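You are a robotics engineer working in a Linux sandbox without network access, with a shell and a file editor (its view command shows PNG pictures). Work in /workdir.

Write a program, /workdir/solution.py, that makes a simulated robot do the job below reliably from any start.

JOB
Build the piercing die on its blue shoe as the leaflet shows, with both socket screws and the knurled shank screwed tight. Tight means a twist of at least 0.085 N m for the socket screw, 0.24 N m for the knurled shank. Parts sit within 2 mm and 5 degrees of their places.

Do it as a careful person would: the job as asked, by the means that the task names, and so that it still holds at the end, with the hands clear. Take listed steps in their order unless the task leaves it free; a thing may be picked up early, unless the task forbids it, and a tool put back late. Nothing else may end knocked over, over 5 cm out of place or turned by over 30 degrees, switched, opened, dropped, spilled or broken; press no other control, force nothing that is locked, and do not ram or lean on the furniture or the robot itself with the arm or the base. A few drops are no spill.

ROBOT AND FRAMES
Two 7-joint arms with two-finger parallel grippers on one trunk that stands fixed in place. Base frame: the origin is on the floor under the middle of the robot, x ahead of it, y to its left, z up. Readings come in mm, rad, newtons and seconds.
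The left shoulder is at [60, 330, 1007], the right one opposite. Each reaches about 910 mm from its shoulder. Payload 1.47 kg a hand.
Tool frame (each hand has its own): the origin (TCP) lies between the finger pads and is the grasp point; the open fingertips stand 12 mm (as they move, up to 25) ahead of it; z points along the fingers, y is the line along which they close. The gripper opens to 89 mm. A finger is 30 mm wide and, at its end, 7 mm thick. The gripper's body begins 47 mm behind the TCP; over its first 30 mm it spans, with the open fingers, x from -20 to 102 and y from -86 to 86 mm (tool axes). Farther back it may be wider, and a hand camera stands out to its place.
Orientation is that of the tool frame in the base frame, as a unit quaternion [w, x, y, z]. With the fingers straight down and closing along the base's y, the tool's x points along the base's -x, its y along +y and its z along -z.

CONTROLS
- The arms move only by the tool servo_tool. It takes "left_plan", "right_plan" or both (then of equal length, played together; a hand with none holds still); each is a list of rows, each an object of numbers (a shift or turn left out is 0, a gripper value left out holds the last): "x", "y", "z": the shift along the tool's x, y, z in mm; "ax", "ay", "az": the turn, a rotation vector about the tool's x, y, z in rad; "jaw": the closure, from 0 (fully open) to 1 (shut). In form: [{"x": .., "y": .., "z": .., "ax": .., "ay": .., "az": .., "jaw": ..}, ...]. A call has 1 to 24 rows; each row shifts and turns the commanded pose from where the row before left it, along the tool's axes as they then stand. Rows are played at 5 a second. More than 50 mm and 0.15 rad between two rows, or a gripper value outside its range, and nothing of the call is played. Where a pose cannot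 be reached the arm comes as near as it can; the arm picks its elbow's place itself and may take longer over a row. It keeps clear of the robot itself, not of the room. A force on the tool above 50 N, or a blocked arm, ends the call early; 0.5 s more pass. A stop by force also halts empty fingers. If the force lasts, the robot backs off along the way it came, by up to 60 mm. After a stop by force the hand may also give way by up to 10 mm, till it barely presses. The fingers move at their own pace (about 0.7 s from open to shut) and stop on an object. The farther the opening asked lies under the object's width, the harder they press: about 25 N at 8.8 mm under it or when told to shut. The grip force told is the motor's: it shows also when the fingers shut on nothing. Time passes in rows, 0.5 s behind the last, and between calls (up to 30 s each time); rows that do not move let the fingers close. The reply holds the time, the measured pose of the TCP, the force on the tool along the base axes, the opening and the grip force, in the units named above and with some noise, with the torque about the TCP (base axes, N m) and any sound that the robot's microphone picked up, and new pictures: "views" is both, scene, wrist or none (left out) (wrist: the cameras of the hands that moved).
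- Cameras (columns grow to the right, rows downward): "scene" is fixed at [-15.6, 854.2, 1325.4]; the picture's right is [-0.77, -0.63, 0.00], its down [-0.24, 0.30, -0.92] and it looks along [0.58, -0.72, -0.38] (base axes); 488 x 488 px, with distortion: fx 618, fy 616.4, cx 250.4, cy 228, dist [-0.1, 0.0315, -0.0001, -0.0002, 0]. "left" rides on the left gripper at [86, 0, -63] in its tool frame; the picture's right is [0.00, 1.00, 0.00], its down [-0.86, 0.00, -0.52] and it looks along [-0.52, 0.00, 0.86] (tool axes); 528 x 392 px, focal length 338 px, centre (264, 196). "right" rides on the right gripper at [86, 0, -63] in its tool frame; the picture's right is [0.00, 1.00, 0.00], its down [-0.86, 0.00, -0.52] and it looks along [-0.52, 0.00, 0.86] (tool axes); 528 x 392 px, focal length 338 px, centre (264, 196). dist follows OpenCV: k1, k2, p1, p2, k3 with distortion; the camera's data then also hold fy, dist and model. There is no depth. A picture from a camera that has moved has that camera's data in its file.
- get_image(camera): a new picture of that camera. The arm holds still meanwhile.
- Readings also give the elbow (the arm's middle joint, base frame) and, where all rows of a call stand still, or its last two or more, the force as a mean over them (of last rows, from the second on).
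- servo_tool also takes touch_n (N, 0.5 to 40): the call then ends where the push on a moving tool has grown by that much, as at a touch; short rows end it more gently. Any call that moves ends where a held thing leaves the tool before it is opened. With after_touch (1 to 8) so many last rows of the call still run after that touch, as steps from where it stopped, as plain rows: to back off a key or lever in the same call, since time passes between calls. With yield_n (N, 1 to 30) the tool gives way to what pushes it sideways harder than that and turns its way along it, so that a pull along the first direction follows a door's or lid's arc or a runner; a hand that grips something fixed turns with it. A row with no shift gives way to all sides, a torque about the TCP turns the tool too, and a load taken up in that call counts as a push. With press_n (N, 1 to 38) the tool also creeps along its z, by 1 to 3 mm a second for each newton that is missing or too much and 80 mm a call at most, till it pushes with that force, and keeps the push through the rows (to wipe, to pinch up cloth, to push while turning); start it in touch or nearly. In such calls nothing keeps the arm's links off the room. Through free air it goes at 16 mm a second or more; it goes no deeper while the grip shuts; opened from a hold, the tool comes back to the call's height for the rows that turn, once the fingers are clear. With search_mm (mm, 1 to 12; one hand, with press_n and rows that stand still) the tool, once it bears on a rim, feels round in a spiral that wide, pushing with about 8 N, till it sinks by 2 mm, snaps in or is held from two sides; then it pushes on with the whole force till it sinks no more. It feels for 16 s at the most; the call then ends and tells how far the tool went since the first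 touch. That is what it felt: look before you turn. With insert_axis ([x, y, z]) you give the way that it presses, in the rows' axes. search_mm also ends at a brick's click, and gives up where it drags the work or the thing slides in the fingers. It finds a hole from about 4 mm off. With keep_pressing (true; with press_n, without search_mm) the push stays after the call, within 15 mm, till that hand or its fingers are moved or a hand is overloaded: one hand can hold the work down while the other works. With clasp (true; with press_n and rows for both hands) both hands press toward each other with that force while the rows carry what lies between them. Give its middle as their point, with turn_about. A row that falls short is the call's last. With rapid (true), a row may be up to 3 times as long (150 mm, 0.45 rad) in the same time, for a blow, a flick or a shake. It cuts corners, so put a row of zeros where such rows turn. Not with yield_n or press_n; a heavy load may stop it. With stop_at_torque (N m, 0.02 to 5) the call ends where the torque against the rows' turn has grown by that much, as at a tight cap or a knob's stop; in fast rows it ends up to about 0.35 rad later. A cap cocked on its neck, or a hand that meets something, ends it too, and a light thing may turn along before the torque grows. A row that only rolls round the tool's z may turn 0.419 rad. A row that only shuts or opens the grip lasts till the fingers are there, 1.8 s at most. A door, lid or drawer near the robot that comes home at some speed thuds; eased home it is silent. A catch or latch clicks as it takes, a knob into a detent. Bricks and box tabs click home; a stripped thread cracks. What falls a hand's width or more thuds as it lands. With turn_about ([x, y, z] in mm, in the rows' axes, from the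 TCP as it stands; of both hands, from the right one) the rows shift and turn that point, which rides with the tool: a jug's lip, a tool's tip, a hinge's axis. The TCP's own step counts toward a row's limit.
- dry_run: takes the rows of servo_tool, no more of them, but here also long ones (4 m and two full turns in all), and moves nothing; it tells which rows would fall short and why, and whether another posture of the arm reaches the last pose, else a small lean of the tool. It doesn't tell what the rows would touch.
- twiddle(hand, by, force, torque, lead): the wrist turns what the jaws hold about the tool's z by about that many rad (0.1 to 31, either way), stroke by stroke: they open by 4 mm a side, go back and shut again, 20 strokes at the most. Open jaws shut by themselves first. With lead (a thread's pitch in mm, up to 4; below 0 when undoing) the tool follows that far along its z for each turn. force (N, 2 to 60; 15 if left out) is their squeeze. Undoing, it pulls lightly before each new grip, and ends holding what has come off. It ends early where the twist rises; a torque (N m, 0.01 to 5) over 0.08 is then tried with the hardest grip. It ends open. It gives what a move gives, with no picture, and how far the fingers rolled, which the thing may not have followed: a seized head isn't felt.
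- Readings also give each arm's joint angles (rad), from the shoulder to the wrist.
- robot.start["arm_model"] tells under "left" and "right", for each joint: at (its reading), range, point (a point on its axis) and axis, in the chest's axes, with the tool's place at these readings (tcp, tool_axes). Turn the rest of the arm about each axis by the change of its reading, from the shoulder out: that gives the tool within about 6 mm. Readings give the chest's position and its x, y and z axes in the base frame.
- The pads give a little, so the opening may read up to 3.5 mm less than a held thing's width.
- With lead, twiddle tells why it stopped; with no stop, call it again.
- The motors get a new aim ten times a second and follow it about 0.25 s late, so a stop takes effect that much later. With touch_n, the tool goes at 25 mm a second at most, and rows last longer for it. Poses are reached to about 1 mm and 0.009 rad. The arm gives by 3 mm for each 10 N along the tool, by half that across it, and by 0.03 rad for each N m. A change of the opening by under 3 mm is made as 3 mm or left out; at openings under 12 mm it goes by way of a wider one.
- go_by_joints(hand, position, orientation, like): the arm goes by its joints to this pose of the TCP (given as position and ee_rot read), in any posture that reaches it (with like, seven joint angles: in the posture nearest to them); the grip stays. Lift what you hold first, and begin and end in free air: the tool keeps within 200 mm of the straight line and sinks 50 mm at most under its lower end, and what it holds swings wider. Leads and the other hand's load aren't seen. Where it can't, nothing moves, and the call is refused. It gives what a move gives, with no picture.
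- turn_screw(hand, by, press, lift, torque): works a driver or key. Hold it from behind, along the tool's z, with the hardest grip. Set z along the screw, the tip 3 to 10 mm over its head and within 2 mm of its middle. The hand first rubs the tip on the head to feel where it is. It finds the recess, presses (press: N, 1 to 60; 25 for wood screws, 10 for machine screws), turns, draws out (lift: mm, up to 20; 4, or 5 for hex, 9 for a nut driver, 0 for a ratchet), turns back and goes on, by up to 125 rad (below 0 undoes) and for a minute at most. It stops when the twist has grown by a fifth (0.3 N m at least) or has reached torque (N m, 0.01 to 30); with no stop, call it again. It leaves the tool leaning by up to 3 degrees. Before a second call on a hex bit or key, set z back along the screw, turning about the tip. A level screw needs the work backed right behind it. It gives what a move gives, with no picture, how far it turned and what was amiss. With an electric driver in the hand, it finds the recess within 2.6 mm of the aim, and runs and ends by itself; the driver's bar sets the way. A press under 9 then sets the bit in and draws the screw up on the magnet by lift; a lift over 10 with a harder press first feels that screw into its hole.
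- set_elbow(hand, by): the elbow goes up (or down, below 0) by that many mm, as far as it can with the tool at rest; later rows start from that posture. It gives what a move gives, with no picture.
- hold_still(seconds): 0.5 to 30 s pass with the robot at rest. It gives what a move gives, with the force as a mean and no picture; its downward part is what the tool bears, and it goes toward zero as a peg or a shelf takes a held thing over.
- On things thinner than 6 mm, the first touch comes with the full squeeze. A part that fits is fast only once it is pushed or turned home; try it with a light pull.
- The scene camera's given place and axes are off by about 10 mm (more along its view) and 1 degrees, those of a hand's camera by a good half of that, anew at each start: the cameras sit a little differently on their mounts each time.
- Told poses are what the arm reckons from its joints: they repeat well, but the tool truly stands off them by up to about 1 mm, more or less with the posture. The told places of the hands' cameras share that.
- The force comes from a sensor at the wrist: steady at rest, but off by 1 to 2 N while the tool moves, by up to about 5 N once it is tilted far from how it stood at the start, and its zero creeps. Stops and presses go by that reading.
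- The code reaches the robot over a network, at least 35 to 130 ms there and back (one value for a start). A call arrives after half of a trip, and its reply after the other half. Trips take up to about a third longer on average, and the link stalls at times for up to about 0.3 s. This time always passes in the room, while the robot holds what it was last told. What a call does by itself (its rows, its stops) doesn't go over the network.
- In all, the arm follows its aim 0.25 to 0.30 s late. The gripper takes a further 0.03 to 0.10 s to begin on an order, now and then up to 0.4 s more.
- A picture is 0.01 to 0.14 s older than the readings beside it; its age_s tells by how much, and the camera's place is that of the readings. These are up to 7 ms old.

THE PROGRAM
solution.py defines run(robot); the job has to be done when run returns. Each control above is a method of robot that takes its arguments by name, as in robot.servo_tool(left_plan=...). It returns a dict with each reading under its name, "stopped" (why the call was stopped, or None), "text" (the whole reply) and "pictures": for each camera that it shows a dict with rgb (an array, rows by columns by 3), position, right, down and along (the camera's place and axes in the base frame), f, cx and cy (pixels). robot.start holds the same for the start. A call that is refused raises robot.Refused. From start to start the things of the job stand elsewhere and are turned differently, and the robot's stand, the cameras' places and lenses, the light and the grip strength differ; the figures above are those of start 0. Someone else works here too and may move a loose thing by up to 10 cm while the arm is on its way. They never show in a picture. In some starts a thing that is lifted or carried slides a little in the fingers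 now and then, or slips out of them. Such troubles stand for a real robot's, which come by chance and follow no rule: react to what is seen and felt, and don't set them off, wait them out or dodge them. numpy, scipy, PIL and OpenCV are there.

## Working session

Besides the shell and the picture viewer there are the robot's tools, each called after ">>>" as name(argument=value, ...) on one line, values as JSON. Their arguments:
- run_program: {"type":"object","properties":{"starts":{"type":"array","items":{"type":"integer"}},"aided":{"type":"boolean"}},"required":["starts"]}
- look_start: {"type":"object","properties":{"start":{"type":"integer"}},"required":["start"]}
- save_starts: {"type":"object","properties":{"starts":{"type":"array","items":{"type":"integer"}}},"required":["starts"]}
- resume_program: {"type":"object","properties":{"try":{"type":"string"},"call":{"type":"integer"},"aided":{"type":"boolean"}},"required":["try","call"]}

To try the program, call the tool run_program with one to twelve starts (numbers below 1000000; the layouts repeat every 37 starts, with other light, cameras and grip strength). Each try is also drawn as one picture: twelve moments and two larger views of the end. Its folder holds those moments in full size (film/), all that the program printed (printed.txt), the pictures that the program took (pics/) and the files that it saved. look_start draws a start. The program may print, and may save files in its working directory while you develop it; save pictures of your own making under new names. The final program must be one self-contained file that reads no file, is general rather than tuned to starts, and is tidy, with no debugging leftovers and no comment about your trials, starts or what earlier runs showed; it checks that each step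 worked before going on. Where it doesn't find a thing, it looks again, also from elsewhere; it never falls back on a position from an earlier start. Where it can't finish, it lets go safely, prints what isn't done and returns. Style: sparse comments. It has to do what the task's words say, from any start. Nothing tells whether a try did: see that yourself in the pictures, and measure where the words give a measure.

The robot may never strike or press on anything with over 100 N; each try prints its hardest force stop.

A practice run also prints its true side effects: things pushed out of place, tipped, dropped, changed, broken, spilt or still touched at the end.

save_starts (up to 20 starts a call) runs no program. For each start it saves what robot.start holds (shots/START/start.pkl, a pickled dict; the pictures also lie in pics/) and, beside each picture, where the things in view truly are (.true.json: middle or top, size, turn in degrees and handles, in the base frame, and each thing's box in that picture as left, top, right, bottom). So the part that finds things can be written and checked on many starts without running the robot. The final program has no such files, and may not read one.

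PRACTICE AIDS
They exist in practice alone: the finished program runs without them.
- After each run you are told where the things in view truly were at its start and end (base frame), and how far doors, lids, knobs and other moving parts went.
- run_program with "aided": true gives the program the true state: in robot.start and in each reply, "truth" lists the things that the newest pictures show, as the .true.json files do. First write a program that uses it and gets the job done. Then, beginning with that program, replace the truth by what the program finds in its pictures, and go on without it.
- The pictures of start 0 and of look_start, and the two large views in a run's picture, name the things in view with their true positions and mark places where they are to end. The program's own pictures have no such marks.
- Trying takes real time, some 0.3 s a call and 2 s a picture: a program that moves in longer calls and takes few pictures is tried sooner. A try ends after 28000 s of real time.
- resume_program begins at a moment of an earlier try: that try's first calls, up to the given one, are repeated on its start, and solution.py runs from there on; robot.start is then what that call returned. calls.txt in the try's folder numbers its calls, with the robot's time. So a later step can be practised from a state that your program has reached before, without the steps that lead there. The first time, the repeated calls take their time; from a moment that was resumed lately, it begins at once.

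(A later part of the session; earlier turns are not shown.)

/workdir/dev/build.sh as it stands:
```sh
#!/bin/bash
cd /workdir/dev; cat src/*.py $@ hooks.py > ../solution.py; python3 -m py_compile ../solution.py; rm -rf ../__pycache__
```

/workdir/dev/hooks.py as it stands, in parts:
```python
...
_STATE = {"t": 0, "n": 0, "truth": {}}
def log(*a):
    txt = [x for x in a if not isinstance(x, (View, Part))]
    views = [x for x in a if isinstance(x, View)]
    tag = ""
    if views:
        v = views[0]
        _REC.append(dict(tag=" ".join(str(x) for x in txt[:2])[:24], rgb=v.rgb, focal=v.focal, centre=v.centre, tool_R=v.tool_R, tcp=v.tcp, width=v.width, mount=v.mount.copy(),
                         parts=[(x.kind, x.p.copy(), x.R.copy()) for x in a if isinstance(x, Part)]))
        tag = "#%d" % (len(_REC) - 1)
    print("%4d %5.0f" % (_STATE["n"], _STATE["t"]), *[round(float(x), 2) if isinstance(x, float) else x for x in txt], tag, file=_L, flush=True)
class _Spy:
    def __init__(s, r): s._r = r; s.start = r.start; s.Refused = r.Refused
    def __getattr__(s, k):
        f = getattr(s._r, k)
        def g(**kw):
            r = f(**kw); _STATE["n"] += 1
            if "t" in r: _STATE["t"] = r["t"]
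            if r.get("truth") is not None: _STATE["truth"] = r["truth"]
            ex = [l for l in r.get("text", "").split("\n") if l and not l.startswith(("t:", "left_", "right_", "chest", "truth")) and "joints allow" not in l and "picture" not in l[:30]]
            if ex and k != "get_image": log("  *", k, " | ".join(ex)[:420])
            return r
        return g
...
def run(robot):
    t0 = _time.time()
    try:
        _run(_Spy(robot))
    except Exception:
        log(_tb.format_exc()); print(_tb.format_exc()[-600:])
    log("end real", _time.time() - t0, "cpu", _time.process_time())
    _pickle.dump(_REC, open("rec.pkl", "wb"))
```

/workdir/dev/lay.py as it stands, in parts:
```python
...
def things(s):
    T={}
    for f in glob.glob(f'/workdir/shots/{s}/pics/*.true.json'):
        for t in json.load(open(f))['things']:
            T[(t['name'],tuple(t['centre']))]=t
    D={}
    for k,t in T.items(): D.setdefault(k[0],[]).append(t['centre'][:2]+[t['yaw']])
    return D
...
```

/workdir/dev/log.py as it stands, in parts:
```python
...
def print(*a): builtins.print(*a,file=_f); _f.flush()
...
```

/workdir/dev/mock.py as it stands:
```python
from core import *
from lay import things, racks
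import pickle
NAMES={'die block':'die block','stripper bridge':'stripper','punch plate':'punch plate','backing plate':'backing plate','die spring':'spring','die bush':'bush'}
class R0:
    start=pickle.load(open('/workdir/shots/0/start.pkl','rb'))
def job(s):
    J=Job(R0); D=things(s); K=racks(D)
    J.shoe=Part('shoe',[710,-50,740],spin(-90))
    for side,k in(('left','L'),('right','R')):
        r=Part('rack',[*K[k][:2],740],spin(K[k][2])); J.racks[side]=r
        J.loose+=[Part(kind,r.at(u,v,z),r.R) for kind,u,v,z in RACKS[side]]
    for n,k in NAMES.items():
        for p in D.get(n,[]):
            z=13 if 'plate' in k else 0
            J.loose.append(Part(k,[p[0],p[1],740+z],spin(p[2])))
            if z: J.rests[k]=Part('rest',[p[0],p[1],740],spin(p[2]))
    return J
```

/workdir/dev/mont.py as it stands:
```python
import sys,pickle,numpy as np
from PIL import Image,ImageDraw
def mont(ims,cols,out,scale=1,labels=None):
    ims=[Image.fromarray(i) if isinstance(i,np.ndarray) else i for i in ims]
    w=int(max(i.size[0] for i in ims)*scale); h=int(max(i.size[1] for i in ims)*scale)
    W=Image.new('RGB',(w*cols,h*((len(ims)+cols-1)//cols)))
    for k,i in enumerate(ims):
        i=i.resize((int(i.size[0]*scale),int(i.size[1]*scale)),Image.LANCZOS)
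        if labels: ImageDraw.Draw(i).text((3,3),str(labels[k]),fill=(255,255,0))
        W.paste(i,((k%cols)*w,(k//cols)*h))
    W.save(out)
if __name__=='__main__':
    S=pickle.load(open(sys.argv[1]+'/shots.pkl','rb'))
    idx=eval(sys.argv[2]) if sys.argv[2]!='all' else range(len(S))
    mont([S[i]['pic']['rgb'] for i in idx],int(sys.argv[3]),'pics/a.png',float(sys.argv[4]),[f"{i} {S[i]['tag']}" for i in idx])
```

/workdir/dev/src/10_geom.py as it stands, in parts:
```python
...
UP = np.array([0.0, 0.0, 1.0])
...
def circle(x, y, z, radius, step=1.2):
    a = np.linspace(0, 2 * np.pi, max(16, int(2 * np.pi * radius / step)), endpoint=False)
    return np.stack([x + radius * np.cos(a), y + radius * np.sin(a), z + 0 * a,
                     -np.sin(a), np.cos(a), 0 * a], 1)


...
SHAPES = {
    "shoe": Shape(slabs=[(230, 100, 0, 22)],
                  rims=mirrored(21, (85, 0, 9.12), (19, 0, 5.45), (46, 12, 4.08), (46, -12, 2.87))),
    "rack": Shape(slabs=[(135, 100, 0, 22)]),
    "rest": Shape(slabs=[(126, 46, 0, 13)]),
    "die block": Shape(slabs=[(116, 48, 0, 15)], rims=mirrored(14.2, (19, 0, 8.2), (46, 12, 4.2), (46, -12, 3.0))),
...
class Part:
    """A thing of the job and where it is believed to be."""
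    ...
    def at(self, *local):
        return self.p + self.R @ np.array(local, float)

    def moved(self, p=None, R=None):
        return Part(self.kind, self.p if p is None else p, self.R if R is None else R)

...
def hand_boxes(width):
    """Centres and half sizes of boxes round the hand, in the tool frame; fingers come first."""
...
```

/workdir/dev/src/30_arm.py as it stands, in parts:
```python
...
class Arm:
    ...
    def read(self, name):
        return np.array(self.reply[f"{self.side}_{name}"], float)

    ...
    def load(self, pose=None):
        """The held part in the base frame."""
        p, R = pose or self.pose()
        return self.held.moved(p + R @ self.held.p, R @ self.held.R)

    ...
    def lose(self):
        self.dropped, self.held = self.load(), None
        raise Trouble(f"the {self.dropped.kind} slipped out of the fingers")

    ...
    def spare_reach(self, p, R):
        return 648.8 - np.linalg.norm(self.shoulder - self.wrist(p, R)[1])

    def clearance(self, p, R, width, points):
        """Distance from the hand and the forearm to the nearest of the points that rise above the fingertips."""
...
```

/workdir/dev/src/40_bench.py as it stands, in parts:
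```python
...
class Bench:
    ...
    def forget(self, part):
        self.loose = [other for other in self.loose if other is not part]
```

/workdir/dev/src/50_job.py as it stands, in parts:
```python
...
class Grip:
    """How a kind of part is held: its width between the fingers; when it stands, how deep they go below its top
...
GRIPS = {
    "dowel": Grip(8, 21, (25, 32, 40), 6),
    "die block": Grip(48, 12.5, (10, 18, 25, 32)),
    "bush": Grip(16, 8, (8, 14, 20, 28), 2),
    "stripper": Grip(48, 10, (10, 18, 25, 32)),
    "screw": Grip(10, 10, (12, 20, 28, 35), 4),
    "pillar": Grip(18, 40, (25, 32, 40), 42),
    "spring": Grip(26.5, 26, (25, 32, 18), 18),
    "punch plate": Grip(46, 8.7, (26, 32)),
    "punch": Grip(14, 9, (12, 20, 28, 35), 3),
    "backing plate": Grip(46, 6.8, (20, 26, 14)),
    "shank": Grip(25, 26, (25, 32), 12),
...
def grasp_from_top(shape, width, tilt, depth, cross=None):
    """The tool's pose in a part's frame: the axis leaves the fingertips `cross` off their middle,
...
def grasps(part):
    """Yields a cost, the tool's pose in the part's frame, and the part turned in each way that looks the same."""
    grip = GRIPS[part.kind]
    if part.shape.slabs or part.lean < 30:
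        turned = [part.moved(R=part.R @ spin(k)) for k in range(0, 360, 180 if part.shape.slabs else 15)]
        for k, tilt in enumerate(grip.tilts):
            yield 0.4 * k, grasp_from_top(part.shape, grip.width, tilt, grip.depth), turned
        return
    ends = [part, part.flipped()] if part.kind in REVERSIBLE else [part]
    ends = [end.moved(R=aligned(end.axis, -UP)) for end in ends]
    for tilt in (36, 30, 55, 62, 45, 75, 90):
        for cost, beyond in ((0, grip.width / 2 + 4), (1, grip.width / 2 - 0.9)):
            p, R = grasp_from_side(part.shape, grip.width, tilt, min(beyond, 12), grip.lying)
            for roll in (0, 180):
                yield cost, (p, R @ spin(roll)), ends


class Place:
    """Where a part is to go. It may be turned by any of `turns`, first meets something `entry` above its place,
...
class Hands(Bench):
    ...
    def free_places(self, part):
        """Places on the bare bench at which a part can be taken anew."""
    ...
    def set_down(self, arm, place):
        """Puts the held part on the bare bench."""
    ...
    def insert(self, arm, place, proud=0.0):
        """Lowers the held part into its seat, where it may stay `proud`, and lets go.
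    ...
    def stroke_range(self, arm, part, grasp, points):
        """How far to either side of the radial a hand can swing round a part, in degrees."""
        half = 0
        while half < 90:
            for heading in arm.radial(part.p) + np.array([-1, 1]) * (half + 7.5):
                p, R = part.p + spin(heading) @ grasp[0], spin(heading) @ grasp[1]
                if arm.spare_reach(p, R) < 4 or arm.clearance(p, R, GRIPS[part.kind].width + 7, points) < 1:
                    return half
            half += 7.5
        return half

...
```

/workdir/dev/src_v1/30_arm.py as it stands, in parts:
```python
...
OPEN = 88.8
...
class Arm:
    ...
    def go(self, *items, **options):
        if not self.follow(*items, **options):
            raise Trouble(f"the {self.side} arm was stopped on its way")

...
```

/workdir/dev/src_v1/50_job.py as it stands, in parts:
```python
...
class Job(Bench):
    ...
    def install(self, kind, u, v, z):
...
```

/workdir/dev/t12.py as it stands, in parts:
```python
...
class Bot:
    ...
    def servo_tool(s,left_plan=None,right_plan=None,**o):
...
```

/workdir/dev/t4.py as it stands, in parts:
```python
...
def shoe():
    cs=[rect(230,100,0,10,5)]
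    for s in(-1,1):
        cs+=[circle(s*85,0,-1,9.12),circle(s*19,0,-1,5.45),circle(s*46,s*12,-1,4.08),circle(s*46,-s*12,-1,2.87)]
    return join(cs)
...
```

```bash
cd /workdir/dev && python3 - <<'E'
from core import *
pil=Part('pillar',[0,0,-16]); pts=np.vstack([circle(0,0,z,9,1)[:,:3] for z in np.arange(0,84.1,1)])
for depth in (26,18):
  for tilt in (18,25,32,40,45):
    p,R=grasp_from_top(SHAPES['spring'],26.5,tilt,depth)
    c,h=hand_boxes(33.5); local=(pts-p)@R
    d=np.sqrt((np.maximum(abs(local[:,None]-c)-h,0)**2).sum(2)).min(0)
    print(depth,tilt,d.round(1))
E
```

```text
26 18 [  7.8   7.8  14.8  14.8   0.    0.   11.   11.   12.7  42.7  65.7  56.7  61.7  57.3 115.7]
26 25 [  7.8   7.8  14.8  14.8   0.    0.   12.1  12.1  14.8  44.8  67.8  62.3  58.7  57.4 117.8]
26 32 [  7.8   7.8  14.8  14.8   0.    0.   15.3  15.3  17.7  47.7  70.7  68.6  57.3  57.9 120.7]
26 40 [  7.8   7.8  14.8  14.8   3.5   3.5  20.6  20.6  21.9  51.9  74.9  76.3  58.   60.5 124.9]
26 45 [  7.8   7.8  14.8  14.8   7.    7.   24.2  24.2  25.4  54.9  77.9  81.2  58.8  63.1 127.9]
18 18 [  7.8   7.8  14.8  14.8   0.    0.   13.5  13.5  20.3  50.3  73.3  62.1  67.7  65.3 123.3]
18 25 [  7.8   7.8  14.8  14.8   0.    0.   15.   15.   22.1  52.1  75.1  66.5  65.7  65.4 125.1]
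18 32 [  7.8   7.8  14.8  14.8   0.    0.   17.4  17.4  24.5  54.5  77.5  71.5  65.1  65.7 127.5]
18 40 [  7.8   7.8  14.8  14.8   3.5   3.5  21.5  21.5  28.   58.   81.   77.8  66.   67.5 131. ]
18 45 [  7.8   7.8  14.8  14.8   7.    7.   24.6  24.6  30.6  60.6  83.6  81.9  66.8  69.4 133.6]
```

```bash
cd /workdir/dev && python3 - <<'E'
p='src/50_job.py'; s=open(p).read()
s=s.replace('"spring": Grip(26.5, 26, (25, 32, 18), 18)','"spring": Grip(26.5, 26, (40, 32, 25), 18)')
s=s.replace("yield 0.4 * k, grasp_from_top","yield 0.7 * k, grasp_from_top")
s=s.replace('''                if arm.spare_reach(p, R) < 4 or arm.clearance(p, R, GRIPS[part.kind].width + 7, points) < 1:
                    return half''','''                if (arm.spare_reach(p + UP * 40, R) < 3
                        or arm.clearance(p, R, GRIPS[part.kind].width + 7, points) < 1):
                    return half''')
open(p,'w').write(s)
from lay import things
tab=[things(s)['backing plate'][0][:2] for s in range(37)]
h=open('hooks.py').read()
h=h.replace('''class _Spy:''','''_TAB = np.array(%r)
_NAMES = {"dowel": "dowel", "die block": "die block", "bush": "bush", "stripper": "stripper", "screw": "screw", "pillar": "pillar", "spring": "spring", "punch plate": "punch plate", "punch": "piercing", "backing plate": "backing", "shank": "shank"}
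def truth(kind):
    t = _STATE["truth"]
    t = t.get("things", []) if isinstance(t, dict) else t
    return "T" + str([[round(c) for c in x["centre"]] + [round(x.get("yaw", 0)), round(x.get("tilt", 0))] for x in t if _NAMES[kind] in x["name"]]).replace(" ", "")
def dev_mode(name): return _STATE.get("layout") in MODES.get(name, ())
def dev(job):
    b = [p for p in job.loose if p.kind == "backing plate"]
    _STATE["layout"] = int(np.linalg.norm(_TAB - b[0].p[:2], axis=1).argmin()) if b else -1
    log("layout", _STATE["layout"], __import__("os").getcwd())
    if dev_mode("drop"):
        drop_test(job); return True
    return False
def drop_test(job):
    rnd = np.random.default_rng(_STATE["layout"] + SEED)
    todo = {"drop": False}
    take = job.take
    def dropping(arm, part, grasp, turned):
        ok = take(arm, part, grasp, turned)
        if ok and todo["drop"]:
            todo["drop"] = False
            arm.go((arm.p + [*rnd.normal(0, rnd.choice([1.5, 8]), 2), rnd.uniform(15, 50)], arm.R))
            log("DROP", part.kind, arm.load().p)
            arm.reply = job.robot.servo_tool(**{arm.side + "_plan": [{"jaw": float(max(0, 1 - (arm.width + 14) / OPEN))}, {}, {}, {}]})
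            arm.lose()
        return ok
    job.take = dropping
    steps = [s for s in STEPS if "plate" not in s[0]]
    steps = steps[:1] + steps[5:7] + steps[1:5] + steps[7:] if _STATE["layout"] %% 2 else steps
    for kind, seats in steps:
        for local in seats:
            seat = Part(kind, job.shoe.at(*local), job.shoe.R)
            todo["drop"] = True
            try:
                if kind in ("punch", "shank"):
                    part = [p for p in job.loose if p.kind == kind][-1]
                    job.forget(part); job.loose.insert(0, part)
                    seat = part.moved(); old = job.seat
                    job.seat = lambda p: Place(p, range(0, 360, 15), job.z + 22, job.z + 22 - p.p[2], 10)
                job.install(seat)
            except Trouble as t:
                log("SKIP", kind, t)
                for arm in job.arms:
                    if arm.held:
                        job.set_down(arm, next(job.free_places(arm.load())))
                    arm.dropped = None
class _Spy:''' % tab)
h=h.replace('''mount=v.mount.copy(),''','''mount=v.mount.copy(), truth=_STATE["truth"], mat=_STATE.get("mat"),''')
h=h.replace('''    log("layout",''','''    _STATE["mat"] = job.mat
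    log("layout",''')
h=h.replace('''    log("end real"''','''    log("end real"''')
open('hooks.py','w').write(h)
open('modes.py','w').write('''
MODES = {"drop": (2, 3, 7, 8, 11, 12), "twiddle": (4, 29)}
SEED = 0
''')
E
(python3 t12.py "range(0,37,2)" > /tmp/a.txt & python3 t12.py "range(1,37,2)" > /tmp/b.txt; wait); sort -n /tmp/a.txt /tmp/b.txt | sed 's/np.float64//g' | cut -c1-200
```

```text
0 t=786 n=352 cpu 11 []
1 t=757 n=342 cpu 4 []
2 t=760 n=342 cpu 4 ['stripper((2.1), (10.1))']
3 t=749 n=340 cpu 4 []
4 t=779 n=350 cpu 12 ['die block((0.8), (10.1))']
5 t=771 n=349 cpu 57 []
6 t=767 n=348 cpu 38 []
7 t=750 n=340 cpu 3 []
8 t=751 n=340 cpu 5 []
9 t=775 n=350 cpu 38 []
10 t=738 n=337 cpu 4 []
11 t=744 n=340 cpu 5 []
12 t=148 n=72 cpu 2 ['FAIL there is no room to take the stripper']
13 t=745 n=338 cpu 9 []
14 t=748 n=339 cpu 6 ['stripper((2.2), (10.1))']
15 t=742 n=338 cpu 4 []
16 t=759 n=342 cpu 4 []
17 t=761 n=342 cpu 4 []
18 t=766 n=348 cpu 13 []
19 t=747 n=340 cpu 4 []
20 t=750 n=339 cpu 5 []
21 t=776 n=349 cpu 29 ['added']
22 t=765 n=348 cpu 24 []
23 t=734 n=338 cpu 4 []
24 t=734 n=337 cpu 4 []
25 t=763 n=346 cpu 9 []
26 t=776 n=350 cpu 8 []
27 t=759 n=342 cpu 4 []
28 t=762 n=348 cpu 11 []
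29 t=763 n=348 cpu 25 []
30 t=757 n=342 cpu 3 []
31 t=743 n=339 cpu 6 []
32 t=748 n=340 cpu 3 []
33 t=754 n=342 cpu 11 []
34 t=751 n=340 cpu 4 []
35 t=767 n=346 cpu 4 []
36 t=748 n=340 cpu 6 []
```

```bash
cd /workdir; ls; ls dev dev/src; wc -l dev/src/*; cat dev/build.sh; cat dev/modes.py; cat dev/hooks.py
```

```text
dev
pics
runs
shots
solution.py
start0
dev:
base.py
build.sh
cal.pkl
core.py
hooks.py
lay.py
log.py
mock.py
modes.py
mont.py
mounts.pkl
show.py
src
src_v1
t1.py
t10.py
t11.py
t12.py
t2.py
t3.py
t4.py
t5.py
t6.py
t7.py
t8.py
t9.py
v0.py

dev/src:
10_geom.py
20_vision.py
30_arm.py
40_bench.py
50_job.py
60_tow.py
70_job.py
  241 dev/src/10_geom.py
  358 dev/src/20_vision.py
  187 dev/src/30_arm.py
  194 dev/src/40_bench.py
  305 dev/src/50_job.py
  139 dev/src/60_tow.py
   79 dev/src/70_job.py
 1503 total
#!/bin/bash
cd /workdir/dev; cat src/*.py $@ hooks.py > ../solution.py; python3 -m py_compile ../solution.py; rm -rf ../__pycache__

MODES = {"drop": (2, 3, 7, 8, 11, 12), "twiddle": (4, 29)}
SEED = 0


# ---- development hooks
import pickle as _pickle, time as _time, traceback as _tb
np.set_printoptions(precision=2, suppress=True, linewidth=200)
_L = open("log.txt", "w")
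_REC = []
_STATE = {"t": 0, "n": 0, "truth": {}}
def log(*a):
    txt = [x for x in a if not isinstance(x, (View, Part))]
    views = [x for x in a if isinstance(x, View)]
    tag = ""
    if views:
        v = views[0]
        _REC.append(dict(tag=" ".join(str(x) for x in txt[:2])[:24], rgb=v.rgb, focal=v.focal, centre=v.centre, tool_R=v.tool_R, tcp=v.tcp, width=v.width, mount=v.mount.copy(), truth=_STATE["truth"], mat=_STATE.get("mat"),
                         parts=[(x.kind, x.p.copy(), x.R.copy()) for x in a if isinstance(x, Part)]))
        tag = "#%d" % (len(_REC) - 1)
    print("%4d %5.0f" % (_STATE["n"], _STATE["t"]), *[round(float(x), 2) if isinstance(x, float) else x for x in txt], tag, file=_L, flush=True)
_TAB = np.array([[829.0, -161.0], [879.0, -156.0], [836.0, -220.0], [858.0, -197.0], [884.0, -129.0], [817.0, -126.0], [822.0, -173.0], [861.0, -209.0], [817.0, -202.0], [844.0, -174.0], [813.0, -225.0], [820.0, -224.0], [816.0, -213.0], [800.0, -166.0], [846.0, -163.0], [870.0, -193.0], [828.0, -206.0], [853.0, -161.0], [855.0, -199.0], [840.0, -170.0], [862.0, -207.0], [821.0, -174.0], [850.0, -210.0], [865.0, -179.0], [859.0, -181.0], [872.0, -133.0], [829.0, -147.0], [853.0, -169.0], [833.0, -189.0], [867.0, -183.0], [851.0, -204.0], [824.0, -220.0], [859.0, -191.0], [837.0, -154.0], [850.0, -179.0], [849.0, -211.0], [831.0, -174.0]])
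_NAMES = {"dowel": "dowel", "die block": "die block", "bush": "bush", "stripper": "stripper", "screw": "screw", "pillar": "pillar", "spring": "spring", "punch plate": "punch plate", "punch": "piercing", "backing plate": "backing", "shank": "shank"}
def truth(kind):
    t = _STATE["truth"]
    t = t.get("things", []) if isinstance(t, dict) else t
    return "T" + str([[round(c) for c in x["centre"]] + [round(x.get("yaw", 0)), round(x.get("tilt", 0))] for x in t if _NAMES[kind] in x["name"]]).replace(" ", "")
def dev_mode(name): return _STATE.get("layout") in MODES.get(name, ())
def dev(job):
    b = [p for p in job.loose if p.kind == "backing plate"]
    _STATE["layout"] = int(np.linalg.norm(_TAB - b[0].p[:2], axis=1).argmin()) if b else -1
    _STATE["mat"] = job.mat
    log("layout", _STATE["layout"], __import__("os").getcwd())
    if dev_mode("drop"):
        drop_test(job); return True
    return False
def drop_test(job):
    rnd = np.random.default_rng(_STATE["layout"] + SEED)
    todo = {"drop": False}
    take = job.take
    def dropping(arm, part, grasp, turned):
        ok = take(arm, part, grasp, turned)
        if ok and todo["drop"]:
            todo["drop"] = False
            arm.go((arm.p + [*rnd.normal(0, rnd.choice([1.5, 8]), 2), rnd.uniform(15, 50)], arm.R))
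            log("DROP", part.kind, arm.load().p)
            arm.reply = job.robot.servo_tool(**{arm.side + "_plan": [{"jaw": float(max(0, 1 - (arm.width + 14) / OPEN))}, {}, {}, {}]})
            arm.lose()
        return ok
    job.take = dropping
    steps = [s for s in STEPS if "plate" not in s[0]]
    steps = steps[:1] + steps[5:7] + steps[1:5] + steps[7:] if _STATE["layout"] % 2 else steps
    for kind, seats in steps:
        for local in seats:
            seat = Part(kind, job.shoe.at(*local), job.shoe.R)
            todo["drop"] = True
            try:
                if kind in ("punch", "shank"):
                    part = [p for p in job.loose if p.kind == kind][-1]
                    job.forget(part); job.loose.insert(0, part)
                    seat = part.moved(); old = job.seat
                    job.seat = lambda p: Place(p, range(0, 360, 15), job.z + 22, job.z + 22 - p.p[2], 10)
                job.install(seat)
            except Trouble as t:
                log("SKIP", kind, t)
                for arm in job.arms:
                    if arm.held:
                        job.set_down(arm, next(job.free_places(arm.load())))
                    arm.dropped = None
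class _Spy:
    def __init__(s, r): s._r = r; s.start = r.start; s.Refused = r.Refused
    def __getattr__(s, k):
        f = getattr(s._r, k)
        def g(**kw):
            r = f(**kw); _STATE["n"] += 1
            if "t" in r: _STATE["t"] = r["t"]
            if r.get("truth") is not None: _STATE["truth"] = r["truth"]
            ex = [l for l in r.get("text", "").split("\n") if l and not l.startswith(("t:", "left_", "right_", "chest", "truth")) and "joints allow" not in l and "picture" not in l[:30]]
            if ex and k != "get_image": log("  *", k, " | ".join(ex)[:420])
            return r
        return g
_run = run
def run(robot):
    t0 = _time.time()
    try:
        _run(_Spy(robot))
    except Exception:
        log(_tb.format_exc()); print(_tb.format_exc()[-600:])
    log("end real", _time.time() - t0, "cpu", _time.process_time())
    _pickle.dump(_REC, open("rec.pkl", "wb"))
```

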